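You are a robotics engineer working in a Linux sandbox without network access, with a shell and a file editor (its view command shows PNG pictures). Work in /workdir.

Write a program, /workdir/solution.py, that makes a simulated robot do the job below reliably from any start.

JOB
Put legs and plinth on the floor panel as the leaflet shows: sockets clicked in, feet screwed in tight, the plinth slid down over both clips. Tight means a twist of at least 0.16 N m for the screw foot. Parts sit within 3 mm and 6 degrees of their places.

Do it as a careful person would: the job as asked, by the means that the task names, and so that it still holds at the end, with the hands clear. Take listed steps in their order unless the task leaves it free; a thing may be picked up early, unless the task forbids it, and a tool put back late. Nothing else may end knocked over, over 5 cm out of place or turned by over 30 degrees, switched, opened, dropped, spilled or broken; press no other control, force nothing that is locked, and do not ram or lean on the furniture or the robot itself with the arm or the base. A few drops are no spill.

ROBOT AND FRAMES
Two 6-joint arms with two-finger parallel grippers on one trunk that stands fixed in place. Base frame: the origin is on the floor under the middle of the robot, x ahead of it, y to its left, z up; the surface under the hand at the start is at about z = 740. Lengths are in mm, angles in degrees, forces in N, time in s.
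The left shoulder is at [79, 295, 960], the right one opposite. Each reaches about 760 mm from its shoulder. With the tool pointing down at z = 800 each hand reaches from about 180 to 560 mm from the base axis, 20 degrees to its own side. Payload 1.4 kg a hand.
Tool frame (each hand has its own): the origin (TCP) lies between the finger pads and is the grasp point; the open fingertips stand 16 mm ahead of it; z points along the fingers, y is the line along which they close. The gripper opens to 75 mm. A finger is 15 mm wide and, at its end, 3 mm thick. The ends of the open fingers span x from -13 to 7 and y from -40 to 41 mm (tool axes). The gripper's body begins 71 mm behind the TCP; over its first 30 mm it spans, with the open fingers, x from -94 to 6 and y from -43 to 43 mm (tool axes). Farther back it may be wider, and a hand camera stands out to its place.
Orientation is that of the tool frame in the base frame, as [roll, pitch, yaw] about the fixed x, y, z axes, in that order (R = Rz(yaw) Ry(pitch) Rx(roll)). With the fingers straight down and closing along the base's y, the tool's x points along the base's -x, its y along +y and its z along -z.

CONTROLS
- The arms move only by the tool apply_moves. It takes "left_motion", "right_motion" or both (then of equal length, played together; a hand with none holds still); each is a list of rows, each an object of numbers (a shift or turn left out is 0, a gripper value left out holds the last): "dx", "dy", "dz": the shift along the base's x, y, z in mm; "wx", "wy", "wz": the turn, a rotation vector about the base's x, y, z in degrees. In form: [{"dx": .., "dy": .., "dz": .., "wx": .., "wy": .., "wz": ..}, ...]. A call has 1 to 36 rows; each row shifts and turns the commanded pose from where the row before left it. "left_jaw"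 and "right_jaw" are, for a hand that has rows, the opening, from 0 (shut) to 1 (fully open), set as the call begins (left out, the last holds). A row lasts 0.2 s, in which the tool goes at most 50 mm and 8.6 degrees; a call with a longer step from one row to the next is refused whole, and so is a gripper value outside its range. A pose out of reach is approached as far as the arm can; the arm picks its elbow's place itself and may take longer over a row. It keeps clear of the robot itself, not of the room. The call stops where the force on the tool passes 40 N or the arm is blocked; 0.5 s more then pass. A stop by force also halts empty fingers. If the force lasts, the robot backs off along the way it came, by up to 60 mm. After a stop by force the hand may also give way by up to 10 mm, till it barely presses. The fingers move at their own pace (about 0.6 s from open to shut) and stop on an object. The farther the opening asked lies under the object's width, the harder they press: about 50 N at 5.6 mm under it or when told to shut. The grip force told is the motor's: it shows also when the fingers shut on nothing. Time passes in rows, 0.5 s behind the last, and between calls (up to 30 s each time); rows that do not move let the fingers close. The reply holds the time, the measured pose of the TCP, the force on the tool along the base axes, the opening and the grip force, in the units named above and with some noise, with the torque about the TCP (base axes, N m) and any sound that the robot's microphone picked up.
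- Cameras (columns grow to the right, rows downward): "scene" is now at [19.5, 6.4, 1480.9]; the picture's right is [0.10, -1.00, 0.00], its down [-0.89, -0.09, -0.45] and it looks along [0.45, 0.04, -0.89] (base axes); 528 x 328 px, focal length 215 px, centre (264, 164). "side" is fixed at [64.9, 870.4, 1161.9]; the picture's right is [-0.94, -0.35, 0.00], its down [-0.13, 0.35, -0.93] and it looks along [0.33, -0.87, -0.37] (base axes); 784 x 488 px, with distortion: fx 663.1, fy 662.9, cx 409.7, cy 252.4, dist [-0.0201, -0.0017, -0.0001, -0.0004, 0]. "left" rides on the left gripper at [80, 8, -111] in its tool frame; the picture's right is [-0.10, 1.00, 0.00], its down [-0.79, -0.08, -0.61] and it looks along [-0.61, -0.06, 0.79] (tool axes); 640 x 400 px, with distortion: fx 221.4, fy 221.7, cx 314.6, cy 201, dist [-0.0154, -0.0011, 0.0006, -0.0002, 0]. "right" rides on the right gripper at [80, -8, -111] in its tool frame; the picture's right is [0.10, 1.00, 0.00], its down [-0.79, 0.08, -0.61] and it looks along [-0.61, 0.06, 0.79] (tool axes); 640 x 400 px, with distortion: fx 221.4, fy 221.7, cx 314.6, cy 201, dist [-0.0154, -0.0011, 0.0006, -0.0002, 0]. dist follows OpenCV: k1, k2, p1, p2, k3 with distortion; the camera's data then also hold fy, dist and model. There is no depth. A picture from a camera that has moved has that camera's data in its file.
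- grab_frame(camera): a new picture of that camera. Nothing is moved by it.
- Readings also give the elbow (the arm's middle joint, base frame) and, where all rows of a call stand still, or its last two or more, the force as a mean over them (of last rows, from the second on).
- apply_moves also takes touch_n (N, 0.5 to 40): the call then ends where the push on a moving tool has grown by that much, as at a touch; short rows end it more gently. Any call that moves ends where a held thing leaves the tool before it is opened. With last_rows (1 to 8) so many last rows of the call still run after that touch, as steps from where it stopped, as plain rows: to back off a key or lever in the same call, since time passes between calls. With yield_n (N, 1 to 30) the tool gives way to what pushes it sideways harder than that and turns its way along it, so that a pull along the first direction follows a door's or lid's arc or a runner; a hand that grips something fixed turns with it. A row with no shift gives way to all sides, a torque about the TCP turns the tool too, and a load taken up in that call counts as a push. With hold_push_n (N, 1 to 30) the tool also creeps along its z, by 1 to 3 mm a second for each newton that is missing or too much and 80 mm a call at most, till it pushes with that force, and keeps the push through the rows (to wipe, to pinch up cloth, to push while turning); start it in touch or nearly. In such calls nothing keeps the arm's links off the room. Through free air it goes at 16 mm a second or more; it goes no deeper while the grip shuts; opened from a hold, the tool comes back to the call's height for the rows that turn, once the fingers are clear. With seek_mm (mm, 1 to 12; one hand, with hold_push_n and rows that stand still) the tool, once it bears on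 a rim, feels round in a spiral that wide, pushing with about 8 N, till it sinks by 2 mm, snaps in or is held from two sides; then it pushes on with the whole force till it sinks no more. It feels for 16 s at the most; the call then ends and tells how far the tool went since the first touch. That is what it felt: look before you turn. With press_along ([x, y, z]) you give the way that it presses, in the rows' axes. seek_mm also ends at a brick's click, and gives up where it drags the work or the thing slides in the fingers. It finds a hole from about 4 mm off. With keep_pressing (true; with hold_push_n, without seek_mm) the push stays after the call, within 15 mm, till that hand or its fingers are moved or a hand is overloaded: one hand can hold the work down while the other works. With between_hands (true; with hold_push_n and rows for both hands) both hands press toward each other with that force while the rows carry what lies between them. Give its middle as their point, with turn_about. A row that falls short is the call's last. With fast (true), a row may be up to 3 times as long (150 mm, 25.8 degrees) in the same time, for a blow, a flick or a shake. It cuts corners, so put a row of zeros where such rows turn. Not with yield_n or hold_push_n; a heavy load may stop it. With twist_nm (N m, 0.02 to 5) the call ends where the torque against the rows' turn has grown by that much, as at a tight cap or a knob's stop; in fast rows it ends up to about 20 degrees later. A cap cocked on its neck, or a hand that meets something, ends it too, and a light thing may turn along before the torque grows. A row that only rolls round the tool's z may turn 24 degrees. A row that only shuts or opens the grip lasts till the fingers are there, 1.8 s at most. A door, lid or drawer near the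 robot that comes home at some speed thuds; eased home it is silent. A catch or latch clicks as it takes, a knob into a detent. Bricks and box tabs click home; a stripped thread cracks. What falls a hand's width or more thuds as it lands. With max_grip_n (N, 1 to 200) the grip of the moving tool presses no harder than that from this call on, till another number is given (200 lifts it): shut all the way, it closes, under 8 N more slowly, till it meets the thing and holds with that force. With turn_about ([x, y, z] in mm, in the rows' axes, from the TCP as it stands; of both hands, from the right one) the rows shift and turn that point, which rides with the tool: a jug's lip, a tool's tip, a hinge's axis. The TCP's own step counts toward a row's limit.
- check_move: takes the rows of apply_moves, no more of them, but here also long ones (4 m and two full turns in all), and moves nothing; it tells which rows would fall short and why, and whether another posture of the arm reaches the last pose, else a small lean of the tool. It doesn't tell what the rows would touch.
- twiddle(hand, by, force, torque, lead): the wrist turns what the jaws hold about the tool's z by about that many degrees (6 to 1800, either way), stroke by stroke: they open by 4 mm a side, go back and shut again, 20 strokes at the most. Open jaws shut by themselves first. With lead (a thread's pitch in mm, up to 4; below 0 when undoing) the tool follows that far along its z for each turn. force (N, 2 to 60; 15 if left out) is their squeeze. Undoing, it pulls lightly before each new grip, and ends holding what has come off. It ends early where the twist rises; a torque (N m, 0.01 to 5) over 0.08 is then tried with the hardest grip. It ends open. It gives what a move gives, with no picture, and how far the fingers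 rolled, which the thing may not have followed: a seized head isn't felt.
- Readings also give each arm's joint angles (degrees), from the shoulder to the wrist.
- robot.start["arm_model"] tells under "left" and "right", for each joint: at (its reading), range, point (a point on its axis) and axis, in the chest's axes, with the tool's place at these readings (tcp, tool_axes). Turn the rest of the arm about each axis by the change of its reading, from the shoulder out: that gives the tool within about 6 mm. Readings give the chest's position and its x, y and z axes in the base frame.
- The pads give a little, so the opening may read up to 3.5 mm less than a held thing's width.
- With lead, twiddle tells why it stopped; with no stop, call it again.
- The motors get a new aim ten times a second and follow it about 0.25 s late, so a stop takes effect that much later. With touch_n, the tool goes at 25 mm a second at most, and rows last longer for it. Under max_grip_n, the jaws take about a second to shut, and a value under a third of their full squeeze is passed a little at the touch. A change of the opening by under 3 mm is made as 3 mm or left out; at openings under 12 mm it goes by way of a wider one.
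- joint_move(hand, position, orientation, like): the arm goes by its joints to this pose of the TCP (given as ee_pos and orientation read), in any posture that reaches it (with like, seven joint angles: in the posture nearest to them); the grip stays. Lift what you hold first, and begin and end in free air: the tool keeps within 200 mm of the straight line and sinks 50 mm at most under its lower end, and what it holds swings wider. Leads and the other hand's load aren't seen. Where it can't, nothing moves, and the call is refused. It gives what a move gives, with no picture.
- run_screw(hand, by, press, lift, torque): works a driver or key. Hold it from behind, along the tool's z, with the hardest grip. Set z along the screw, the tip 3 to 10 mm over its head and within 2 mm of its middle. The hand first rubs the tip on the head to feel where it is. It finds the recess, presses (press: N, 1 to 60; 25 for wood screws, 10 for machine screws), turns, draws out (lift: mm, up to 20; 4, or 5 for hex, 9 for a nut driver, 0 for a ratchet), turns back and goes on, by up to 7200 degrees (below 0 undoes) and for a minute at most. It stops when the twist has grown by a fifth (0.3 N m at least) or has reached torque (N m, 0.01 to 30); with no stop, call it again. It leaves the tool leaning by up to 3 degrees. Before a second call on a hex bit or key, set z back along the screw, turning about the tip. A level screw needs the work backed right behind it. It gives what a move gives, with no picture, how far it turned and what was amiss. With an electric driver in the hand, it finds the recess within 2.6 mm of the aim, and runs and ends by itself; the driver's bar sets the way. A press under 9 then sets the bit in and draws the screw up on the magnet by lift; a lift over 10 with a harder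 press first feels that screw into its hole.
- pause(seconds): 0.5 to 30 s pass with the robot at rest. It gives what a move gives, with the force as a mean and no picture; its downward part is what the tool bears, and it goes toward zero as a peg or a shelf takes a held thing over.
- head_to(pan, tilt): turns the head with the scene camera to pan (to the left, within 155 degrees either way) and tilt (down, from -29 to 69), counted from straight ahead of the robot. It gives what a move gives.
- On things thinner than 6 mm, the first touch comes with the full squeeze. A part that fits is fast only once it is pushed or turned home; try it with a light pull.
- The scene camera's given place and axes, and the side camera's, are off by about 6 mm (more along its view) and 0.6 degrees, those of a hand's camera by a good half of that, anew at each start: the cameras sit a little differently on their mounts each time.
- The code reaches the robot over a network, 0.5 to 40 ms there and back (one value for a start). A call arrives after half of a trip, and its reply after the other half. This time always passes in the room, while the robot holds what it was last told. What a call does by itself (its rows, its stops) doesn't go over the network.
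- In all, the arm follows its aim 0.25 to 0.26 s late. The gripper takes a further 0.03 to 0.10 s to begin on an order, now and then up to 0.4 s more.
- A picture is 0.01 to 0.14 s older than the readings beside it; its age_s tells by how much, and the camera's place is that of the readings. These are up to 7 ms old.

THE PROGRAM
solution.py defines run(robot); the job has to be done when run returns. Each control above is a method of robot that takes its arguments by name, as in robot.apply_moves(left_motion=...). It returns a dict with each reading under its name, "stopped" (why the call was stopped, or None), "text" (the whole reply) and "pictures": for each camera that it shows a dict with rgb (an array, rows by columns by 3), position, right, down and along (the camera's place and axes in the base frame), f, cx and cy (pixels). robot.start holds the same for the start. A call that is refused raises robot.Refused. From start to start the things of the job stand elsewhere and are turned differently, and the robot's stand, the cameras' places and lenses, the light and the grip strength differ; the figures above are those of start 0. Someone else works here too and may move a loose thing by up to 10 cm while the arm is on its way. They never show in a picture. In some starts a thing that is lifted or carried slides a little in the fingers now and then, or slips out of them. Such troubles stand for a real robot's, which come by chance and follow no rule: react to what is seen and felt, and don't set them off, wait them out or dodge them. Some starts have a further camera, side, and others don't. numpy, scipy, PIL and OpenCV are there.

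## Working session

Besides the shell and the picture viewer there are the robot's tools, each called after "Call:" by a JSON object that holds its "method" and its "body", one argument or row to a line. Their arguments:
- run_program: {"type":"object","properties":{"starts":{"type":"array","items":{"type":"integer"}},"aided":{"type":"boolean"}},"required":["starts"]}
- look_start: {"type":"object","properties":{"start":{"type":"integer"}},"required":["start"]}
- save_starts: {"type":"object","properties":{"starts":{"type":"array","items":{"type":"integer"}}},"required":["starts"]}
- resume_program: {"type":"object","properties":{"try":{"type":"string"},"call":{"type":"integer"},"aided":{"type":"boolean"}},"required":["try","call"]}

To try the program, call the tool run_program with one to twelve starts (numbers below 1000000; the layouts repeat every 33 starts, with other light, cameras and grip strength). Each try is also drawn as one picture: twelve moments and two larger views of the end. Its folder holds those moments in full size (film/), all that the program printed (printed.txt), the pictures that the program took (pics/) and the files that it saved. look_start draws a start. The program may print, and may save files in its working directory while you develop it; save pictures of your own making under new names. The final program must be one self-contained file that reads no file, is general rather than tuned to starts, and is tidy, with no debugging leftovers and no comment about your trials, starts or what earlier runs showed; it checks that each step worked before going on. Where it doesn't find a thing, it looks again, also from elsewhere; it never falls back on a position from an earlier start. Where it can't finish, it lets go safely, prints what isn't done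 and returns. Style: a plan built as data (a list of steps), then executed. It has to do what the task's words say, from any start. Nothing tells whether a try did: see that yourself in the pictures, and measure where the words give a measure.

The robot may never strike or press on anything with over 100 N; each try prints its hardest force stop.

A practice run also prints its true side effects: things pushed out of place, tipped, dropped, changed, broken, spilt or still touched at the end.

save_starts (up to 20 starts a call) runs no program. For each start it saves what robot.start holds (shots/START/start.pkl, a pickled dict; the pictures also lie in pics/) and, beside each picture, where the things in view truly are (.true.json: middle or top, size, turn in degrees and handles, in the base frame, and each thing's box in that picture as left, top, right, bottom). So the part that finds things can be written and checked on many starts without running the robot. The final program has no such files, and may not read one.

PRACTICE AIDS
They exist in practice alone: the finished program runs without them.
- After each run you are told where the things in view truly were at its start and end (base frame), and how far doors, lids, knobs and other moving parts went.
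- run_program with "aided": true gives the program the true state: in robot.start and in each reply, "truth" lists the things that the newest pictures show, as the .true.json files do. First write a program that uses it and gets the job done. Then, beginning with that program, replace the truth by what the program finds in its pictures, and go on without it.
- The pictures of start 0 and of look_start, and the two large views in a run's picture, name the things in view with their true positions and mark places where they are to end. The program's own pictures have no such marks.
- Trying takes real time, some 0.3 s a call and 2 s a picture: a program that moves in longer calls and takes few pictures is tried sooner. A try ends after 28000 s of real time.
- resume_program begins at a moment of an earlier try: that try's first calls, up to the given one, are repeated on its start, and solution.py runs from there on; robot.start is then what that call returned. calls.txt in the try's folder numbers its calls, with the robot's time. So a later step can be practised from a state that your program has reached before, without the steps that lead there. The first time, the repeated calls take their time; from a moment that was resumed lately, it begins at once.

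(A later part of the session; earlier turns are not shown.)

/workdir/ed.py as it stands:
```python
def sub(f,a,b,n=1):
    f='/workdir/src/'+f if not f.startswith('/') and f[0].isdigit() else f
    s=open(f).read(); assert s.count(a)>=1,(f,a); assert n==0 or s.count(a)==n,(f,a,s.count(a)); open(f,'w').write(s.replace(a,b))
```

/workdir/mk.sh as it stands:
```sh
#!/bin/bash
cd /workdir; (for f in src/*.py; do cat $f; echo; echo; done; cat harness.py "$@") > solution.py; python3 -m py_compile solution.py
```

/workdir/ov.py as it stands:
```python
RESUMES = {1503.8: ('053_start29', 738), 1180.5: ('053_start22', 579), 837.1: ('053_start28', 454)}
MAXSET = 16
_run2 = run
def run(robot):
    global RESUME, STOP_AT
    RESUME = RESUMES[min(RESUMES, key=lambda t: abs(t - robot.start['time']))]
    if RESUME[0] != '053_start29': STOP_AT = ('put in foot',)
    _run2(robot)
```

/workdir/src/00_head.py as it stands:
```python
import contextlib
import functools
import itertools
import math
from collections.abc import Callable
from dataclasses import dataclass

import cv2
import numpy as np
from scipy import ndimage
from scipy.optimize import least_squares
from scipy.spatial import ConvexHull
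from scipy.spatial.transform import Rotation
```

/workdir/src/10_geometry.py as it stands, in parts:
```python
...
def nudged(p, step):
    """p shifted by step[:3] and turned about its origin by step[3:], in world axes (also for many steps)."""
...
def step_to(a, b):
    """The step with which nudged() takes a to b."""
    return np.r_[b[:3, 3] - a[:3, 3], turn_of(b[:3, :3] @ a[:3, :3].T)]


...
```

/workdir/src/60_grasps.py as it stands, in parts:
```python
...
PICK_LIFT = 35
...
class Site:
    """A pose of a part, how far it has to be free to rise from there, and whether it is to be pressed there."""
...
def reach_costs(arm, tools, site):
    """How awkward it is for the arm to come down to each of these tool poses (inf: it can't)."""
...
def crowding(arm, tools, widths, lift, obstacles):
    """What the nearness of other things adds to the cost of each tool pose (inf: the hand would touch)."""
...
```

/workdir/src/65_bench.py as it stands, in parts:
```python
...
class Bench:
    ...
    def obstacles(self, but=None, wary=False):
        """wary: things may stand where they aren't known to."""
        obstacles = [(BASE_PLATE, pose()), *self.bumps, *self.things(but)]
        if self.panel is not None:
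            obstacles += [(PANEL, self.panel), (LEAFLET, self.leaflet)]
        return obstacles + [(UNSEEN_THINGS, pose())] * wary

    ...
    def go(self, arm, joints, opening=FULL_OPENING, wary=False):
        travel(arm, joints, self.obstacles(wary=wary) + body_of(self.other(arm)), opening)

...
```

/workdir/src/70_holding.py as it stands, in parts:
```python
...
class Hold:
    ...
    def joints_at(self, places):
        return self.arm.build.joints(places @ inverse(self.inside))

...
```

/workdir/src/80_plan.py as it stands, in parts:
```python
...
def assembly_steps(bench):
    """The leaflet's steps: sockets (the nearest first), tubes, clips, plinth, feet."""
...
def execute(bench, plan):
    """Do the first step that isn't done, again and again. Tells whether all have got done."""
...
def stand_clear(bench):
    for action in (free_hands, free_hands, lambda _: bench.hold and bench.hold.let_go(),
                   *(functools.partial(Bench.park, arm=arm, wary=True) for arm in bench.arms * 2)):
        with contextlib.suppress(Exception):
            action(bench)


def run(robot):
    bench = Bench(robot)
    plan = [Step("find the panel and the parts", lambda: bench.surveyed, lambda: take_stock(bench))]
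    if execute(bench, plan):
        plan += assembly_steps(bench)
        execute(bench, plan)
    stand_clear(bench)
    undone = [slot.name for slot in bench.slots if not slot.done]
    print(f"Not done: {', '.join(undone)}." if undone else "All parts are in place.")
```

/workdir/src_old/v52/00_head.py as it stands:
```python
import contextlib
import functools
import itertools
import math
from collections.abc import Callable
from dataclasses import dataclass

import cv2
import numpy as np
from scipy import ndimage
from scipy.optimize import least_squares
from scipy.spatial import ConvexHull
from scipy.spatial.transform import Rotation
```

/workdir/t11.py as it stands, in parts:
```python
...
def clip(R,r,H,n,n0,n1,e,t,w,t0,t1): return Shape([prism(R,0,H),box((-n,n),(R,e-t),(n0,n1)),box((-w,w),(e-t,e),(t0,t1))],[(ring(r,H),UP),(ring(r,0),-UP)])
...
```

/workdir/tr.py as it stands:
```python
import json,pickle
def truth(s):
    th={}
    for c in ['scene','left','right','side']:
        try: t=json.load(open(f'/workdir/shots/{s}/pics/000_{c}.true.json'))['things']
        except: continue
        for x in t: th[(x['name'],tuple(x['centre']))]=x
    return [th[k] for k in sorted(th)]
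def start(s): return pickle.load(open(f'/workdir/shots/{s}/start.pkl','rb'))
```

```bash
cd /workdir && cat lint.py; awk 'length>120 {print FILENAME": "FNR": "length}' src/*.py | wc -l;  awk 'length>125 {print FILENAME": "FNR": "$0}' src/*.py; cat src/25_kinematics.py src/50_calibration.py; sed -n 1,59p src/30_vision.py
```

```text
import ast,builtins,glob,symtable,sys
src=''.join(open(f).read()+'\n' for f in sorted(glob.glob('/workdir/src/*.py')))
top=symtable.symtable(src,'s','exec'); names={s.get_name() for s in top.get_symbols() if s.is_assigned() or s.is_imported() or s.is_namespace()}
used=set()
def walk(t):
    for s in t.get_symbols():
        if s.is_global() and s.is_referenced():
            used.add(s.get_name())
            if s.get_name() not in names and not hasattr(builtins,s.get_name()): print('undefined',s.get_name(),'in',t.get_name())
    for c in t.get_children(): walk(c)
walk(top); print('unused',sorted(names-used-{'run'}))
tree=ast.parse(src); attrs={n.attr for n in ast.walk(tree) if isinstance(n,ast.Attribute)}
for c in tree.body:
    if isinstance(c,ast.ClassDef):
        for f in c.body:
            if isinstance(f,ast.FunctionDef) and f.name not in attrs and not f.name.startswith('__'): print('unused method',c.name,f.name)
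print('long lines',sum(len(l)>125 for l in src.split('\n')),'lines',src.count('\n'))
18
src/72_scooping.py: 124:             costs = reach_costs(arm, tools, Site(place)) + crowding(arm, tools, np.zeros(2), PICK_LIFT, bench.obstacles(part))
src/75_fitting.py: 203:         aim = hold.arm.aim + hold.joints_at(nudged(hold.place, np.clip(step_to(hold.place, place), -15, 15))) - hold.arm.joints
# ---------------------------------------------------------------- the arms' build

JOINT_LOW = np.array([-148, -88, 18, -88, 2, -118.0])
JOINT_HIGH = np.array([173, 118, 175, 88, 178, 118.0])
UPPER_ARM, FOREARM, WRIST_LINK = 264, (245, 60), 74
STIFFNESS = np.array([80, 80, 80, 10, 10, 10.0])  # N m per radian
WRIST_IN_TOOL = np.array([-44, 0, -166.25])
DOWN = pose(rotation=(0, 180, 0))

FINGER_TIP = np.r_[box((-4, 6), (0, 3), (16,)), box((-25, 6), (0, 8), (-10,))]
FINGER = np.r_[box((-4, 6), (0, 3), (16,)), box((-46, 6), (0, 19), (-35,)), box((-50, 6), (0, 26), (-50, -62))]
FINGER_BACK = np.r_[box((-46,), (0, 19), (-35,)), box((-94, -46), (0, 26), (-50, -66))]
PALM = box((-94, 8), (-45, 45), (-105, -68))
WRIST = box((-84, -4), (-40, 40), (-140, -105))
CAMERA, CAMERA_STALK = np.array([80.0, 0, -111]), box((0, 97), (-24, 24), (-135, -94))


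def pointing(yaw=0.0, pitch=0.0, roll=0.0):
    """Turn of a tool that points down, then leans sideways by roll and toward its yaw by pitch."""
    return yawed(yaw) @ pose(rotation=(0, -pitch, 0)) @ pose(rotation=(roll, 0, 0)) @ DOWN


def both_fingers(points, opening):
    one = points + (0, opening / 2, 0)
    return [one, one * (1, -1, 1)]


@functools.cache
def hand_shape(opening):
    return Shape([*both_fingers(FINGER, opening), *both_fingers(FINGER_BACK, opening), PALM, WRIST], spacing=50)


def link_poses(side, joints):
    """For joint readings (n x 6): the tool's poses, and the places of shoulder, elbow and both wrist joints."""
    q = np.atleast_2d(joints)
    azimuth = np.radians(-side * q[:, 0])
    outward = np.c_[np.cos(azimuth), np.sin(azimuth), np.zeros(len(q))]

    def link(out, up, lean):
        cos, sin = np.cos(np.radians(lean))[:, None], np.sin(np.radians(lean))[:, None]
        return outward * (out * cos + up * sin) + UP * (up * cos - out * sin)

    lean = q[:, 1:4].sum(1) - 180
    shoulder = (60, 300 * side, 960) + 20 * outward
    elbow = shoulder + link(0, UPPER_ARM, q[:, 1])
    knuckle = elbow + link(*FOREARM, q[:, 1] + q[:, 2] - 90)
    wrist = knuckle + link(0, -WRIST_LINK, lean)
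    angles = np.c_[-side * q[:, 0], lean, side * (q[:, 4] - 90)]
    axes = Rotation.from_euler("ZYX", angles, True) * Rotation.from_rotvec(np.outer(side * q[:, 5], UP), True)
    tool = np.tile(np.eye(4), (len(q), 1, 1))
    tool[:, :3, :3] = axes.as_matrix() @ DOWN[:3, :3]
    tool[:, :3, 3] = wrist - tool[:, :3, :3] @ WRIST_IN_TOOL
    return tool, np.stack([shoulder, elbow, knuckle, wrist], 1)


def read_pose(side, joints):
    """The tool's pose as the robot reckons it from the joint readings."""
    tool = link_poses(side, joints)[0]
    return tool if np.ndim(joints) == 2 else tool[0]


def read_joints(side, tool):
    """The inverse of read_pose. Out of reach, the elbow's angle comes out under its limit."""
    x, y, z = np.moveaxis(tool[..., :3, 3] + tool[..., :3, :3] @ WRIST_IN_TOOL - (60, 300 * side, 960), -1, 0)
    azimuth = np.arctan2(y, x)
    axes = tool[..., :3, :3] @ DOWN[:3, :3]
    cos, sin = np.cos(azimuth)[..., None], np.sin(azimuth)[..., None]
    out, across = cos * axes[..., 0, :] + sin * axes[..., 1, :], cos * axes[..., 1, :] - sin * axes[..., 0, :]
    lean = np.arctan2(out[..., 2], axes[..., 2, 2])
    roll, spin = np.arcsin(np.clip(-across[..., 2], -1, 1)), np.arctan2(across[..., 0], across[..., 1])
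    x, z = np.hypot(x, y) - 20 + WRIST_LINK * np.sin(lean), z + WRIST_LINK * np.cos(lean)
    span, forearm = np.hypot(x, z), np.hypot(*FOREARM)

    def corner(a, b, opposite):
        return np.arccos(np.clip((a ** 2 + b ** 2 - opposite ** 2) / (2 * a * b), -1, 1))

    shoulder = np.pi / 2 - np.arctan2(z, x) - corner(span, UPPER_ARM, forearm)
    elbow = np.pi - corner(UPPER_ARM, forearm, span) + math.atan2(FOREARM[1], FOREARM[0])
    elbow -= np.maximum(span - UPPER_ARM - forearm, 0) / 100
    return np.degrees(np.stack([-side * azimuth, shoulder, elbow, lean + np.pi - shoulder - elbow,
                                np.pi / 2 + side * roll, side * spin], -1))


def joint_room(joints):
    """Degrees left to the nearest joint limit."""
    return np.minimum(joints - JOINT_LOW, JOINT_HIGH - joints).min(-1)


def within_limits(joints):
    """Readings that the joints can take and that leave the tool about where these would put it."""
    short = np.maximum(JOINT_LOW[2] - joints[..., 2:3], 0)
    joints = joints + short * (0, 0, 1, -1, 0, 0) + np.minimum(short, 4) / 2 * (0, -1, 0, 1, 0, 0)
    return np.clip(joints, JOINT_LOW - 0.5, JOINT_HIGH + 0.5)


class Build:
    """One arm as it truly is. Its errors: joint zeros (6), the camera's place and turn (6),
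    the base's lean and place (5), and how much more than usual four joints give under weight."""

    SPREAD = np.array([1, 1, 1, 3, 3, 3, 4, 4, 4, 0.5, 0.5, 0.5, 1, 1, 10, 10, 10, 0.03, 0.06, 0.2, 0.2])
    USUAL_GIVE = np.array([0.05, 0.12, 0.33, 0.25])

    def __init__(self, side, stated_mount, errors=np.zeros(len(SPREAD))):
        self.side, self.stated_mount, self.errors = side, stated_mount, errors
        self.mount = nudged(stated_mount, errors[6:12])
        foot = np.array([60, 300 * side, 900.0])
        self.stand = pose(foot + errors[14:17], (*errors[12:14], 0)) @ pose(-foot)

    def with_errors(self, errors):
        return Build(self.side, self.stated_mount, errors)

    def offsets(self, joints):
        """What the joints' true angles have over their readings."""
        _, shoulder, elbow, pitch, roll, _ = np.radians(np.moveaxis(joints, -1, 0))
        lean = shoulder + elbow + pitch
        at_wrist = np.sin(lean) * (0.97 + 0.63 * np.sin(roll))
        at_elbow = at_wrist + 5.1 * np.sin(shoulder + elbow - 0.24)
        torques = np.stack([at_elbow + 8.5 * np.sin(shoulder), at_elbow, at_wrist,
                            -0.63 * np.cos(roll) * np.cos(lean)], -1)
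        result = np.zeros_like(joints) + self.errors[:6]
        result[..., 1:5] += torques * (self.USUAL_GIVE + self.errors[17:]) + 0.12 * np.tanh(torques / 0.08)
        return result

    def tool(self, joints):
        return self.stand @ read_pose(self.side, joints + self.offsets(joints))

    def camera(self, joints):
        return self.tool(joints) @ self.mount

    def joints(self, tool):
        true = read_joints(self.side, inverse(self.stand) @ tool)
        return true - self.offsets(true - self.offsets(true - self.errors[:6]))

    def links(self, joints):
        tool, places = link_poses(self.side, joints + self.offsets(joints))
        return self.stand @ tool, carry(self.stand, places)

    def strain(self, joints, point, force, torque=(0, 0, 0)):
        """By how much the joints' aims must lead for the tool to exert a force (at a point) and a torque."""
        tool = self.tool(joints)
        moment = np.cross(point - tool[:3, 3], force) / 1000 + torque
        steps = np.array([step_to(tool, moved) for moved in self.tool(joints + 0.1 * np.eye(6))]) / 0.1
        return np.degrees((np.degrees(steps[:, :3]) @ force / 1000 + steps[:, 3:] @ moment) / STIFFNESS)
# ---------------------------------------------------------------- the panel as a yardstick


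def outline_of(*corners):
    """Points along the sides of a rectangle, and the directions that lead out of it there."""
    a, b = np.array(corners, float), np.roll(corners, 1, axis=0)
    points = np.concatenate([a + (b - a) * share for share in np.linspace(0.05, 0.95, 9)])
    return points, np.tile(unit((a + b) / 2 - a.mean(0)), (9, 1))


PANEL_OUTLINE = outline_of((149.5, 149.5, 0), (-149.5, 149.5, 0), (-149.5, -149.5, 0), (149.5, -149.5, 0))
LEAFLET_OUTLINE = outline_of((0, 215, 0), (0, -215, 0), (165, -215, 262), (165, 215, 262))
PANEL_MARKS = np.r_[HOLES, PANEL_OUTLINE[0].reshape(9, 4, 3)[::2].reshape(-1, 3)]


def brightness(view, points):
    """Logarithm of the blue value, in which the white panel stands out most from wood."""
    pixels = view.project(points)
    return np.where(view.inside(pixels), np.log(sample(view.image, pixels)[..., 2] + 5), np.nan)


def outline_score(view, places, outline=PANEL_OUTLINE):
    """For many poses of a white board: how much paler the picture is just inside the outline than outside."""
    border, outward = outline
    outside = brightness(view, carry(places, border + 20 * outward))
    score = 0
    for inset in (4, 14):
        contrast = brightness(view, carry(places, border - inset * outward)) - outside
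        score = score + np.nan_to_num(np.clip(contrast, -0.1, 0.2)).mean(-1) / 0.4
    return score


def level_poses(xs, ys, z, yaws):
    spots = box(xs, ys, (z,))
    return np.concatenate([shifted(np.tile(yawed(yaw), (len(spots), 1, 1)), spots) for yaw in yaws])


def hole_score(view, places):
    """For one or many panel poses: how dark the picture is where they have the holes."""
    around = brightness(view, carry(places, (HOLES[:, None] + ring(11, 0, 6)).reshape(-1, 3)))
    around = np.sort(around.reshape(*around.shape[:-1], len(HOLES), 6))[..., 1]
    return np.nan_to_num(np.clip(around - brightness(view, carry(places, HOLES)), 0, 0.4)).mean(-1) / 0.4


def find_panel(view):
    """The panel's pose in the head camera's picture, but for quarter turns."""
    places = level_poses(range(260, 700, 10), range(-260, 270, 10), PANEL_Z, range(-45, 45, 5))
    scores = outline_score(view, places)
    fits = [fit_edges(PANEL, places[k], [view], (10, 10, 0.1, 0.1, 0.1, 5), (3, 3, 2)) for k in np.argsort(-scores)[:5]]
    best = max(fits, key=lambda fit: fit.support)
    return best.place if scores.max() > 0.45 and best.support > 0.25 else None


def find_leaflet(view, panel):
    """The pose of the leaflet, which stands behind the panel, in the head camera's picture."""
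    x, y, _ = panel[:3, 3]
    places = level_poses(x + np.arange(190, 500, 8), y + np.arange(-260, 261, 8), TABLE_Z, range(-30, 31, 3))
    scores = outline_score(view, places, LEAFLET_OUTLINE)
    return places[scores.argmax()] if scores.max() > 0.3 else None


def see_panel(shape, panel, views, others):
    """The panel's pose as pictures have it, or as it was if they show too little. None: it isn't about there."""
    for spread, tries in ((1, 12), (3, 40)):
        fit = locate(shape, panel, views, doubt((3 * spread, 3 * spread, 2, 0.4, 0.4, spread)), others, tries)
        if fit.support > 0.55:
            break
    if fit.support > 0.42 and fit.seen > 20:
        return fit.place
    return panel if fit.seen < 200 else None


class Calibration:
    """Finds both arms' errors, and the panel's place, from hand pictures of the panel."""

    def __init__(self, arms, panel):
        self.arms, self.first_panel, self.sightings = arms, panel, []
        self.spread = np.r_[Build.SPREAD, Build.SPREAD, 8, 8, 2]
        self.values = np.zeros(len(self.spread))
        self.covariance = np.diag(self.spread ** 2)
        self.random = np.random.default_rng(0)

    def unpack(self, values):
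        x, y, yaw = values[-3:]
        builds = {arm: arm.build.with_errors(errors) for arm, errors in zip(self.arms, np.split(values[:-3], 2))}
        return builds, nudged(self.first_panel, np.array([x, y, 0, 0, 0, yaw]))

    @property
    def panel(self):
        return self.unpack(self.values)[1]

    def sight(self, view):
        """Fit the panel in a hand picture, from wherever the errors not yet known may have put it."""
        draws = map(self.unpack, self.random.multivariate_normal(self.values, self.covariance, 60))
        steps = [step_to(self.panel, view.camera @ inverse(builds[view.arm].camera(view.joints)) @ panel)
                 for builds, panel in draws]
        covariance = 2 * np.cov(np.transpose(steps)) + np.diag([3, 3, 3, 0.5, 0.5, 0.5]) ** 2
        options = []
        for quarter in map(yawed, range(0, 360, 360 if self.sightings else 90)):
            starts = scatter_search(lambda places: outline_score(view, places) + hole_score(view, places),
                                    self.panel @ quarter, covariance, 800)
            for start in starts[::2]:
                fit = fit_edges(PANEL, start, [view], (20, 6), (6, 4, 3, 2, 2, 2))
                options.append((fit.support + hole_score(view, fit.place), len(options), fit, quarter))
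        merit, _, fit, quarter = max(options)
        if fit.support < 0.5 or fit.seen < 80 or merit < (0.9 if self.sightings else 1.3):
            return None
        self.first_panel = self.first_panel @ quarter
        return fit

    def add(self, view):
        fit = self.sight(view)
        if fit:
            spread = np.linalg.inv(fit.information + 1e-3 * np.eye(6)) + np.diag([0.3] * 3 + [0.08] * 3) ** 2
            self.sightings.append((view, view.camera, fit.place, np.linalg.cholesky(np.linalg.inv(spread)).T))
            self.solve()
        return fit

    def misfit(self, values):
        builds, panel = self.unpack(values)
        misses = [weight @ step_to(place, camera @ inverse(builds[view.arm].camera(view.joints)) @ panel)
                  for view, camera, place, weight in self.sightings]
        return np.concatenate([*misses, values / self.spread])

    def solve(self):
        result = least_squares(self.misfit, self.values, loss="cauchy", f_scale=3, x_scale=self.spread, max_nfev=8)
        self.values, self.covariance = result.x, np.linalg.inv(result.jac.T @ result.jac)
        for arm, build in self.unpack(self.values)[0].items():
            arm.build = build
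# ---------------------------------------------------------------- vision

VIEW_SLACK = 1.0  # px by which pictures from different postures are likely to disagree
CHANCE_SUPPORT = 0.25


def sample(image, pixels):
    """Bilinear values of an image at an array of pixel places."""
    flat = pixels.reshape(-1, 2).astype(np.float32)
    count = len(flat)
    flat = np.resize(flat, (count // 1024 + 1, 1024, 2))
    values = cv2.remap(image, flat, None, cv2.INTER_LINEAR, borderMode=cv2.BORDER_REPLICATE)
    return values.reshape(-1, *image.shape[2:])[:count].reshape(*pixels.shape[:-1], *image.shape[2:])


class View:
    """One picture with its camera, and the things that stand in the way of its view."""

    def __init__(self, picture):
        self.image = cv2.GaussianBlur(picture["rgb"].astype(np.float32), (0, 0), 0.6)
        self.focal = np.array([picture["f"], picture.get("fy", picture["f"])])
        self.centre = np.array([picture["cx"], picture["cy"]])
        self.radial = np.array(picture.get("dist", (0, 0)))[:2]
        self.skew = np.array(picture.get("dist", (0, 0, 0, 0)))[2:4]
        left, _, right = np.linalg.svd(np.array([picture[k] for k in ("right", "down", "along")]).T)
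        self.stated = pose(picture["position"], left @ right)
        self.camera = self.stated
        self.covers = []

    def project(self, points):
        local = (points - self.camera[:3, 3]) @ self.camera[:3, :3]
        flat = np.clip(local[..., :2] / np.maximum(local[..., 2:], 1.0), -3, 3)
        square = (flat ** 2).sum(-1, keepdims=True)
        bent = flat * (1 + self.radial[0] * square + self.radial[1] * square ** 2)
        bent += 2 * flat * (flat @ self.skew[::-1])[..., None] + square * self.skew[::-1]
        return bent * self.focal + self.centre

    def inside(self, pixels, border=3):
        size = np.array(self.image.shape[1::-1])
        return ((pixels > border) & (pixels < size - 1 - border)).all(-1)

    def hidden(self, points, others=()):
        hidden = np.zeros(len(points), bool)
        for shape, place in [*self.covers, *others]:
            back = inverse(place)
            hidden |= shape.hides(carry(back, points), carry(back, self.camera[:3, 3]), 1.0)
        return hidden

    def open_edges(self, shape, place, others=()):
        """Indices of the shape's edge points that this picture should show."""
        chosen = shape.edges_from(carry(inverse(place), self.camera[:3, 3]))
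        points = carry(place, shape.points[chosen])
        shown = self.inside(self.project(points))
        return chosen[shown][~self.hidden(points[shown], others)]

    def match_edges(self, shape, place, chosen, reach, shift):
        """For edge points, drawn with a shift (px): the offset to the picture's nearest edge, its strength (0 to 1),
        how the offset changes with a step of the pose and with the shift, and the points' weights."""
        points = carry(place, shape.points[chosen])
```

```bash
cd /workdir && cat > e3.py <<'EOF'
from ed import sub
sub('00_head.py','import contextlib\n','''"""Puts the legs and the plinth on a unit's floor panel: sockets, tubes, clips, plinth, feet.

The arms are soft and read their poses some degrees off, so all fine work goes by the hands' cameras. The panel's
edges and holes first serve as a yardstick for the arms' errors. The parts are found by colour and fitted by their
edges. Each is measured in the fingers, in one picture with the panel, felt into its place, and looked at once it is
let go. The plan is a list of steps, each with a test of whether it is done; after a setback, the hands are freed,
the table is looked over anew, and the first step that isn't done is taken up again.

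Lengths are in mm, angles in degrees, forces in N. Poses are 4x4 matrices in the base frame.
"""

import contextlib
''')
sub('72_scooping.py','''            costs = reach_costs(arm, tools, Site(place)) + crowding(arm, tools, np.zeros(2), PICK_LIFT, bench.obstacles(part))
''','''            costs = reach_costs(arm, tools, Site(place))
            costs += crowding(arm, tools, np.zeros(2), PICK_LIFT, bench.obstacles(part))
''')
sub('75_fitting.py','''        aim = hold.arm.aim + hold.joints_at(nudged(hold.place, np.clip(step_to(hold.place, place), -15, 15))) - hold.arm.joints
''','''        nearer = nudged(hold.place, np.clip(step_to(hold.place, place), -15, 15))
        aim = hold.arm.aim + hold.joints_at(nearer) - hold.arm.joints
''')
EOF
python3 e3.py; python3 lint.py; awk 'length>120 {print FILENAME": "FNR": "$0}' src/*.py; cat /tmp/pe_out.txt
```

```text
unused []
long lines 0 lines 2645
src/20_parts.py: 98:         return [panel @ pose((*self.spot, self.kind.seat - sunk), (0, 0, yaw)) for yaw in range(0, 360, self.kind.period)]
src/55_finding.py: 46:     cues += [(slot.kind.colour, carry(slot.poses(pose())[0], (slot.kind.shape.points[::40] + slot.kind.middle) / 2), 0.2)
src/55_finding.py: 256:     best = likeliest(kind, fitted([best.place, *look_alikes(kind, best.place, views, others)], (4, 3, 3)), views, others)
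src/60_grasps.py: 31:     return [(pose(point + UP * corner * abs(math.sin(math.radians(pitch)))) @ pointing(yaw, pitch) @ pose((0, 0, -ahead)),
src/60_grasps.py: 119:         costs[some] = np.where((tips > 0.5) & (rest > 1), 6 / np.maximum(tips + 2, 1) + 25 / np.maximum(rest, 1), np.inf)
src/60_grasps.py: 144:         chains = [chains[origins[grasp]] + [(origins[grasp], grasp, site)] for site, grasp in enumerate(arriving.argmin(1))]
src/65_bench.py: 104:         return self.pictures(arm, viewpoints(arm, marks, self.obstacles(wary=True), count, pool=pool, seed=self.setbacks))
src/65_bench.py: 157:         """The panel's pose as one picture has it: what is left of the arm's errors shifts it as it does all else there."""
src/65_bench.py: 289:         others = self.things(part) + [(slot.kind.shape, slot.poses(self.panel)[0]) for slot in self.slots if not slot.part]
src/72_scooping.py: 52:             scoops.append(Scoop(grasp, BOARD, cost, swing, np.array([x, -9, 100]), -UP, np.array([0, 1, 0]), 17, 30, 2.5))
src/72_scooping.py: 59:     scoops = [scoop for scoop in scoops_on(part.kind) if place[2, :3] @ scoop.up > (0.993 if part.kind is PLINTHS else 0.8)]
src/75_fitting.py: 26:         moves = [bench.plan_move(part, ends, regrasp=False) if direct else plan_way(bench, part, ends) for part in parts]
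src/78_screwing.py: 88:     bench.go(arm, arm.build.joints(hover_of(disc_grasps(part.place[:3, 3], stroke.pitch, [stroke.first])[0], PICK_LIFT)))
src/78_screwing.py: 99:         slot.turned = np.clip(slot.turned + (foot()[2] - part.place[2, 3]) * THREAD_TURN / THREAD_LENGTH, 0, THREAD_TURN)
src/80_plan.py: 39:         return [part for part in lying if lowest(PLINTHS, part.place) < TRAY_Z and not plan_scoop(bench, part, part.place)]
src/80_plan.py: 48:         steps.insert(0, Step("push the plinth round", lambda: not out_of_reach(), lambda: shove(bench, out_of_reach()[0])))
```

```bash
cd /workdir && python3 - <<'EOF'
from ed import sub
sub('80_plan.py','''    if execute(bench, plan):
        plan += assembly_steps(bench)
        execute(bench, plan)
    stand_clear(bench)
''','''    try:
        if execute(bench, plan):
            execute(bench, plan + assembly_steps(bench))
    except Exception as trouble:
        print(f"The plan broke off: {trouble}")
    stand_clear(bench)
''')
EOF
sleep 420; cat /tmp/pe_out.txt
```

```text
0 (44s) weak [0.93 0.97]
1 (35s) weak []
2 (63s) weak [0.94]
3 (43s) weak [0.92]
4 (34s) weak [0.93]
5 (38s) weak []
6 (66s) weak []
7 (49s) weak []
   BAD socket [437. 349. 767.] d[0. 0. 0.] tilt 39/23 dy1 m0.77
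8 (33s) weak [0.9]
9 (48s) weak [0.94]
10 (40s) weak []
11 (30s) weak [0.94]
12 (51s) weak [0.96]
13 (33s) weak [0.86 0.95]
14 (32s) weak []
15 (32s) weak []
16 (35s) weak []
17 (33s) weak [0.95]
19 (45s) weak [0.85]
20 (37s) weak [0.89]
23 (46s) weak [0.87]
24 (37s) weak [0.97]
```

```bash
cd /workdir && sleep 100; while pgrep -f pe.py >/dev/null; do sleep 5; done; tail -n +24 /tmp/pe_out.txt; echo 'MAXSET = 16; LIMIT = 5400' > ov.py; ./mk.sh ov.py; cp -r src src_old/v57
```

```text
28 (31s) weak []
29 (35s) weak [0.95]
30 (31s) weak []
32 (36s) weak []
```

Call:
{"method": "run_program", "body": {
  "starts": [64,65,42,77,54,76,39],
  "aided": true
}}

```text
start 64: the program ran to its end; ended at 1441 s after 717 calls; force stops 0; side effects: none; picture: runs/057_start64/film.png
truly, at the start (base frame, mm): floor panel middle [431.0, 43.0, 749.0], turned 3.0 degrees; leg tube middle [303.0, 235.0, 794.0], turned -113.0 degrees; plinth clip middle [525.0, -160.0, 756.0], turned -86.0 degrees; leg tube middle [379.0, 235.0, 794.0], turned 76.0 degrees; plinth clip middle [528.0, -265.0, 756.0], turned -95.0 degrees; leg tube middle [446.0, 272.0, 795.0], turned -90.0 degrees; leg tube middle [509.0, 238.0, 794.0], turned 63.0 degrees; short plinth middle [410.0, -353.0, 799.0], turned 0.0 degrees; leg socket middle [351.0, 487.0, 763.0], turned 58.0 degrees; leg socket middle [578.0, 459.0, 758.0], turned 154.0 degrees; leg socket middle [345.0, 358.0, 768.0], turned -90.0 degrees; leg socket middle [475.0, 358.0, 768.0], turned -90.0 degrees; screw foot middle [318.0, -173.0, 771.0], turned -90.0 degrees; screw foot middle [318.0, -260.0, 771.0], turned -90.0 degrees; screw foot middle [405.0, -173.0, 771.0], turned -90.0 degrees; screw foot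 middle [405.0, -260.0, 771.0], turned -90.0 degrees
truly, at the end (base frame, mm): floor panel middle [430.0, 43.0, 749.0], turned 3.0 degrees; leg tube middle [330.0, -62.0, 810.0], turned -180.0 degrees; plinth clip middle [531.0, 136.0, 791.0], turned -177.0 degrees; leg tube middle [532.0, 128.0, 809.0], turned 63.0 degrees; plinth clip middle [322.0, 126.0, 791.0], turned -177.0 degrees; leg tube middle [322.0, 118.0, 809.0], turned -118.0 degrees; leg tube middle [539.0, -52.0, 809.0], turned 60.0 degrees; short plinth middle [423.0, 165.0, 808.0], turned -177.0 degrees; leg socket middle [532.0, 128.0, 766.0], turned 3.0 degrees; leg socket middle [540.0, -52.0, 766.0], turned 3.0 degrees; leg socket middle [322.0, 118.0, 766.0], turned -177.0 degrees; leg socket middle [330.0, -62.0, 767.0], turned -177.0 degrees; screw foot middle [532.0, 128.0, 847.0], turned -62.0 degrees; screw foot middle [539.0, -52.0, 847.0], turned -115.0 degrees; screw foot middle [329.0, -62.0, 848.0], turned -77.0 degrees; screw foot middle [322.0, 118.0, 847.0], turned -63.0 degrees
All parts are in place.

start 65: the program ran to its end; ended at 1431 s after 714 calls; force stops 0; side effects: none; picture: runs/057_start65/film.png
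truly, at the start (base frame, mm): floor panel middle [360.0, 50.0, 749.0], turned -90.0 degrees; leg tube middle [215.0, 382.0, 794.0], turned 129.0 degrees; plinth clip middle [575.0, -206.0, 747.0], turned 137.0 degrees; leg tube middle [370.0, 242.0, 794.0], turned -81.0 degrees; plinth clip middle [457.0, -293.0, 756.0], turned 8.0 degrees; leg tube middle [376.0, 305.0, 794.0], turned 161.0 degrees; leg tube middle [553.0, 320.0, 785.0], turned -108.0 degrees; short plinth middle [353.0, -375.0, 799.0], turned 2.0 degrees; leg socket middle [340.0, 509.0, 758.0], turned -88.0 degrees; leg socket middle [503.0, 474.0, 763.0], turned -126.0 degrees; leg socket middle [356.0, 394.0, 767.0], turned -159.0 degrees; leg socket middle [447.0, 364.0, 768.0], turned -13.0 degrees; screw foot middle [256.0, -197.0, 771.0], turned -88.0 degrees; screw foot middle [258.0, -284.0, 771.0], turned -88.0 degrees; screw foot middle [343.0, -195.0, 771.0], turned -88.0 degrees; screw foot middle [345.0, -282.0, 771.0], turned -88.0 degrees
truly, at the end (base frame, mm): floor panel middle [360.0, 50.0, 749.0], turned -90.0 degrees; leg tube middle [259.0, 155.0, 810.0], turned 88.0 degrees; plinth clip middle [447.0, -55.0, 791.0], turned 90.0 degrees; leg tube middle [440.0, 155.0, 809.0], turned -92.0 degrees; plinth clip middle [447.0, 155.0, 791.0], turned 90.0 degrees; leg tube middle [440.0, -55.0, 809.0], turned 88.0 degrees; leg tube middle [260.0, -54.0, 810.0], turned 149.0 degrees; short plinth middle [480.0, 49.0, 808.0], turned 90.0 degrees; leg socket middle [440.0, 155.0, 766.0], turned -90.0 degrees; leg socket middle [440.0, -55.0, 766.0], turned 90.0 degrees; leg socket middle [259.0, 155.0, 767.0], turned 90.0 degrees; leg socket middle [260.0, -55.0, 767.0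], turned -90.0 degrees; screw foot middle [260.0, -53.0, 848.0], turned -130.0 degrees; screw foot middle [259.0, 156.0, 848.0], turned 53.0 degrees; screw foot middle [440.0, 155.0, 847.0], turned -84.0 degrees; screw foot middle [440.0, -55.0, 847.0], turned -80.0 degrees
put in clip 2: clip 2 doesn't sit as it should
put in clip 2: clip 2 doesn't sit as it should
All parts are in place.

start 42: the program ran to its end; ended at 1748 s after 854 calls; force stops 0; side effects: none; picture: runs/057_start42/film.png
truly, at the start (base frame, mm): floor panel middle [510.0, 50.0, 749.0], turned -90.0 degrees; leg tube middle [394.0, 438.0, 794.0], turned -90.0 degrees; plinth clip middle [760.0, -170.0, 747.0], turned 6.0 degrees; leg tube middle [474.0, 272.0, 795.0], turned -90.0 degrees; plinth clip middle [670.0, -266.0, 753.0], turned -17.0 degrees; leg tube middle [536.0, 184.0, 774.0], turned 180.0 degrees; leg tube middle [674.0, 309.0, 785.0], turned 65.0 degrees; short plinth middle [510.0, -353.0, 799.0], turned 0.0 degrees; leg socket middle [498.0, 448.0, 767.0], turned -176.0 degrees; leg socket middle [606.0, 458.0, 768.0], turned 76.0 degrees; leg socket middle [445.0, 358.0, 768.0], turned -90.0 degrees; leg socket middle [575.0, 358.0, 768.0], turned -90.0 degrees; screw foot middle [412.0, -145.0, 770.0], turned 7.0 degrees; screw foot middle [585.0, -244.0, 770.0], turned -151.0 degrees; screw foot middle [505.0, -173.0, 771.0], turned -90.0 degrees; screw foot middle [497.0, -288.0, 770.0], turned 172.0 degrees
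truly, at the end (base frame, mm): floor panel middle [413.0, 49.0, 749.0], turned -91.0 degrees; leg tube middle [491.0, -57.0, 809.0], turned -151.0 degrees; plinth clip middle [499.0, -57.0, 791.0], turned 89.0 degrees; leg tube middle [495.0, 153.0, 809.0], turned -153.0 degrees; plinth clip middle [503.0, 153.0, 791.0], turned 90.0 degrees; leg tube middle [312.0, -53.0, 810.0], turned 150.0 degrees; leg tube middle [315.0, 156.0, 809.0], turned 27.0 degrees; short plinth middle [534.0, 49.0, 808.0], turned 89.0 degrees; leg socket middle [491.0, -57.0, 766.0], turned 89.0 degrees; leg socket middle [495.0, 153.0, 766.0], turned 89.0 degrees; leg socket middle [311.0, -54.0, 767.0], turned -91.0 degrees; leg socket middle [315.0, 156.0, 766.0], turned -91.0 degrees; screw foot middle [495.0, 153.0, 847.0], turned 72.0 degrees; screw foot middle [312.0, -52.0, 848.0], turned -113.0 degrees; screw foot middle [315.0, 156.0, 847.0], turned -48.0 degrees; screw foot middle [491.0, -57.0, 847.0], turned -156.0 degrees
make room for socket 1: the left arm was stopped: stopped in row 7 (left hand): the held thing left the tool; the commanded pose is now the measured one
All parts are in place.

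start 77: the program ran to its end; ended at 1626 s after 809 calls; force stops 0; side effects: none; picture: runs/057_start77/film.png
truly, at the start (base frame, mm): floor panel middle [437.0, 43.0, 749.0], turned -92.0 degrees; leg tube middle [310.0, 394.0, 794.0], turned 34.0 degrees; plinth clip middle [585.0, -177.0, 756.0], turned -133.0 degrees; leg tube middle [380.0, 238.0, 794.0], turned -163.0 degrees; plinth clip middle [533.0, -291.0, 756.0], turned -178.0 degrees; leg tube middle [518.0, 313.0, 794.0], turned 116.0 degrees; leg tube middle [632.0, 274.0, 785.0], turned 39.0 degrees; short plinth middle [537.0, -466.0, 753.0], turned -170.0 degrees; leg socket middle [383.0, 444.0, 768.0], turned -86.0 degrees; leg socket middle [569.0, 457.0, 767.0], turned -170.0 degrees; leg socket middle [390.0, 358.0, 768.0], turned -86.0 degrees; leg socket middle [605.0, 364.0, 763.0], turned 50.0 degrees; screw foot middle [368.0, -173.0, 771.0], turned -90.0 degrees; screw foot middle [368.0, -260.0, 771.0], turned -90.0 degrees; screw foot middle [485.0, -205.0, 770.0], turned 84.0 degrees; screw foot middle [461.0, -290.0, 770.0], turned 27.0 degrees
truly, at the end (base frame, mm): floor panel middle [436.0, 43.0, 749.0], turned -92.0 degrees; leg tube middle [340.0, 152.0, 809.0], turned -32.0 degrees; plinth clip middle [520.0, -64.0, 791.0], turned 88.0 degrees; leg tube middle [520.0, 145.0, 809.0], turned -151.0 degrees; plinth clip middle [527.0, 145.0, 791.0], turned 85.0 degrees; leg tube middle [513.0, -65.0, 809.0], turned 86.0 degrees; leg tube middle [332.0, -58.0, 809.0], turned -33.0 degrees; short plinth middle [558.0, 38.0, 808.0], turned 88.0 degrees; leg socket middle [333.0, -58.0, 766.0], turned -92.0 degrees; leg socket middle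 [513.0, -65.0, 766.0], turned 88.0 degrees; leg socket middle [340.0, 151.0, 766.0], turned -92.0 degrees; leg socket middle [520.0, 145.0, 766.0], turned 88.0 degrees; screw foot middle [520.0, 145.0, 847.0], turned -85.0 degrees; screw foot middle [513.0, -65.0, 847.0], turned -71.0 degrees; screw foot middle [332.0, -58.0, 847.0], turned 132.0 degrees; screw foot middle [340.0, 152.0, 847.0], turned 83.0 degrees
All parts are in place.

start 54: the program ran to its end; ended at 1608 s after 796 calls; force stops 0; side effects: none; picture: runs/057_start54/film.png
truly, at the start (base frame, mm): floor panel middle [334.0, 45.0, 749.0], turned -90.0 degrees; leg tube middle [214.0, 418.0, 794.0], turned 155.0 degrees; plinth clip middle [484.0, -164.0, 756.0], turned -39.0 degrees; leg tube middle [271.0, 320.0, 794.0], turned -22.0 degrees; plinth clip middle [471.0, -248.0, 756.0], turned 165.0 degrees; leg tube middle [348.0, 239.0, 794.0], turned -126.0 degrees; leg tube middle [553.0, 268.0, 785.0], turned 130.0 degrees; short plinth middle [380.0, -463.0, 757.0], turned -15.0 degrees; leg socket middle [341.0, 476.0, 763.0], turned -4.0 degrees; leg socket middle [425.0, 445.0, 768.0], turned -90.0 degrees; leg socket middle [385.0, 329.0, 767.0], turned 81.0 degrees; leg socket middle [517.0, 372.0, 763.0], turned 45.0 degrees; screw foot middle [268.0, -173.0, 771.0], turned -90.0 degrees; screw foot middle [268.0, -260.0, 771.0], turned -90.0 degrees; screw foot middle [387.0, -154.0, 770.0], turned 179.0 degrees; screw foot middle [355.0, -260.0, 771.0], turned -90.0 degrees
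truly, at the end (base frame, mm): floor panel middle [334.0, 45.0, 749.0], turned -90.0 degrees; leg tube middle [234.0, -60.0, 809.0], turned 88.0 degrees; plinth clip middle [422.0, 150.0, 791.0], turned 90.0 degrees; leg tube middle [234.0, 150.0, 809.0], turned -32.0 degrees; plinth clip middle [422.0, -60.0, 791.0], turned 92.0 degrees; leg tube middle [414.0, 150.0, 809.0], turned -92.0 degrees; leg tube middle [414.0, -60.0, 809.0], turned 88.0 degrees; short plinth middle [454.0, 45.0, 808.0], turned 90.0 degrees; leg socket middle [414.0, -60.0, 766.0], turned -90.0 degrees; leg socket middle [414.0, 150.0, 766.0], turned -90.0 degrees; leg socket middle [234.0, 150.0, 766.0], turned -90.0 degrees; leg socket middle [234.0, -60.0, 766.0], turned -90.0 degrees; screw foot middle [234.0, 150.0, 847.0], turned -119.0 degrees; screw foot middle [233.0, -59.0, 847.0], turned -100.0 degrees; screw foot middle [414.0, -60.0, 847.0], turned 161.0 degrees; screw foot middle [414.0, 150.0, 847.0], turned -46.0 degrees
put in socket 4: socket 4 didn't click in
put in clip 1: the clip wasn't gripped as meant
All parts are in place.

start 76: the program ran to its end; ended at 1759 s after 856 calls; force stops 0; side effects: none; picture: runs/057_start76/film.png
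truly, at the start (base frame, mm): floor panel middle [538.0, 44.0, 749.0], turned -178.0 degrees; leg tube middle [365.0, 355.0, 794.0], turned 114.0 degrees; plinth clip middle [723.0, -172.0, 747.0], turned -145.0 degrees; leg tube middle [452.0, 243.0, 794.0], turned 165.0 degrees; plinth clip middle [619.0, -243.0, 756.0], turned -31.0 degrees; leg tube middle [564.0, 320.0, 794.0], turned -171.0 degrees; leg tube middle [708.0, 263.0, 785.0], turned 129.0 degrees; short plinth middle [510.0, -353.0, 799.0], turned 0.0 degrees; leg socket middle [448.0, 492.0, 763.0], turned 46.0 degrees; leg socket middle [672.0, 455.0, 763.0], turned -131.0 degrees; leg socket middle [495.0, 383.0, 767.0], turned 21.0 degrees; leg socket middle [684.0, 348.0, 758.0], turned -15.0 degrees; screw foot middle [418.0, -173.0, 771.0], turned -90.0 degrees; screw foot middle [411.0, -291.0, 770.0], turned 164.0 degrees; screw foot middle [505.0, -173.0, 771.0], turned -90.0 degrees; screw foot middle [505.0, -260.0, 771.0], turned -90.0 degrees
truly, at the end (base frame, mm): floor panel middle [407.0, 49.0, 749.0], turned -178.0 degrees; leg tube middle [515.0, -28.0, 809.0], turned 60.0 degrees; plinth clip middle [305.0, -41.0, 791.0], turned 2.0 degrees; leg tube middle [305.0, -34.0, 809.0], turned 120.0 degrees; plinth clip middle [515.0, -35.0, 791.0], turned 3.0 degrees; leg tube middle [509.0, 153.0, 809.0], turned -179.0 degrees; leg tube middle [299.0, 145.0, 810.0], turned 60.0 degrees; short plinth middle [413.0, -72.0, 808.0], turned 2.0 degrees; leg socket middle [299.0, 146.0, 767.0], turned 2.0 degrees; leg socket middle [509.0, 152.0, 766.0], turned -178.0 degrees; leg socket middle [305.0, -34.0, 766.0], turned -178.0 degrees; leg socket middle [515.0, -28.0, 766.0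], turned -178.0 degrees; screw foot middle [508.0, 153.0, 847.0], turned -84.0 degrees; screw foot middle [515.0, -28.0, 847.0], turned 155.0 degrees; screw foot middle [299.0, 144.0, 848.0], turned -22.0 degrees; screw foot middle [305.0, -34.0, 847.0], turned -86.0 degrees
put in socket 1: no way was found to bring a socket to its place
All parts are in place.

start 39: the program ran to its end; ended at 2358 s after 1088 calls; force stops 0; side effects: none; picture: runs/057_start39/film.png
truly, at the start (base frame, mm): floor panel middle [503.0, 3.0, 749.0], turned -91.0 degrees; leg tube middle [371.0, 271.0, 794.0], turned 30.0 degrees; plinth clip middle [722.0, -230.0, 747.0], turned 134.0 degrees; leg tube middle [474.0, 222.0, 795.0], turned -90.0 degrees; plinth clip middle [567.0, -237.0, 756.0], turned 179.0 degrees; leg tube middle [546.0, 222.0, 795.0], turned -90.0 degrees; leg tube middle [700.0, 208.0, 785.0], turned -117.0 degrees; short plinth middle [503.0, -413.0, 799.0], turned 0.0 degrees; leg socket middle [513.0, 400.0, 767.0], turned -156.0 degrees; leg socket middle [679.0, 386.0, 758.0], turned -22.0 degrees; leg socket middle [445.0, 308.0, 768.0], turned -90.0 degrees; leg socket middle [575.0, 308.0, 768.0], turned -90.0 degrees; screw foot middle [410.0, -232.0, 771.0], turned -90.0 degrees; screw foot middle [410.0, -319.0, 771.0], turned -90.0 degrees; screw foot middle [497.0, -232.0, 771.0], turned -90.0 degrees; screw foot middle [497.0, -319.0, 771.0], turned -90.0 degrees
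truly, at the end (base frame, mm): floor panel middle [421.0, -1.0, 749.0], turned -92.0 degrees; leg tube middle [505.0, 101.0, 809.0], turned -32.0 degrees; plinth clip middle [506.0, -109.0, 791.0], turned 88.0 degrees; leg tube middle [498.0, -109.0, 809.0], turned -150.0 degrees; plinth clip middle [512.0, 101.0, 791.0], turned 89.0 degrees; leg tube middle [323.0, 107.0, 810.0], turned -152.0 degrees; leg tube middle [316.0, -103.0, 810.0], turned -152.0 degrees; short plinth middle [387.0, -2.0, 777.0], turned 88.0 degrees; leg socket middle [324.0, 107.0, 767.0], turned 88.0 degrees; leg socket middle [504.0, 101.0, 766.0], turned -92.0 degrees; leg socket middle [317.0, -103.0, 767.0], turned -92.0 degrees; leg socket middle [497.0, -109.0, 766.0], turned 88.0 degrees; screw foot middle [410.0, -232.0, 771.0], turned -90.0 degrees; screw foot middle [410.0, -319.0, 771.0], turned -90.0 degrees; screw foot middle [497.0, -232.0, 771.0], turned -90.0 degrees; screw foot middle [497.0, -319.0, 771.0], turned -90.0 degrees
put in socket 2: the socket wasn't gripped as meant
put in socket 2: the socket wasn't gripped as meant
put in clip 2: the floor panel isn't where it was
put in the plinth: the plinth didn't slide down over the clips
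find the panel and the parts: the plinth didn't stay where it was set down
put in the plinth: no way was found to bring a plinth to its place
put in the plinth: no way was found to bring a plinth to its place
put in the plinth: no way was found to bring a plinth to its place
put in the plinth: no way was found to bring a plinth to its place
put in the plinth: no way was found to bring a plinth to its place
put in the plinth: no way was found to bring a plinth to its place
put in clip 1: clip 1 doesn't sit as it should
Not done: the plinth, foot 1, foot 2, foot 3, foot 4.
```

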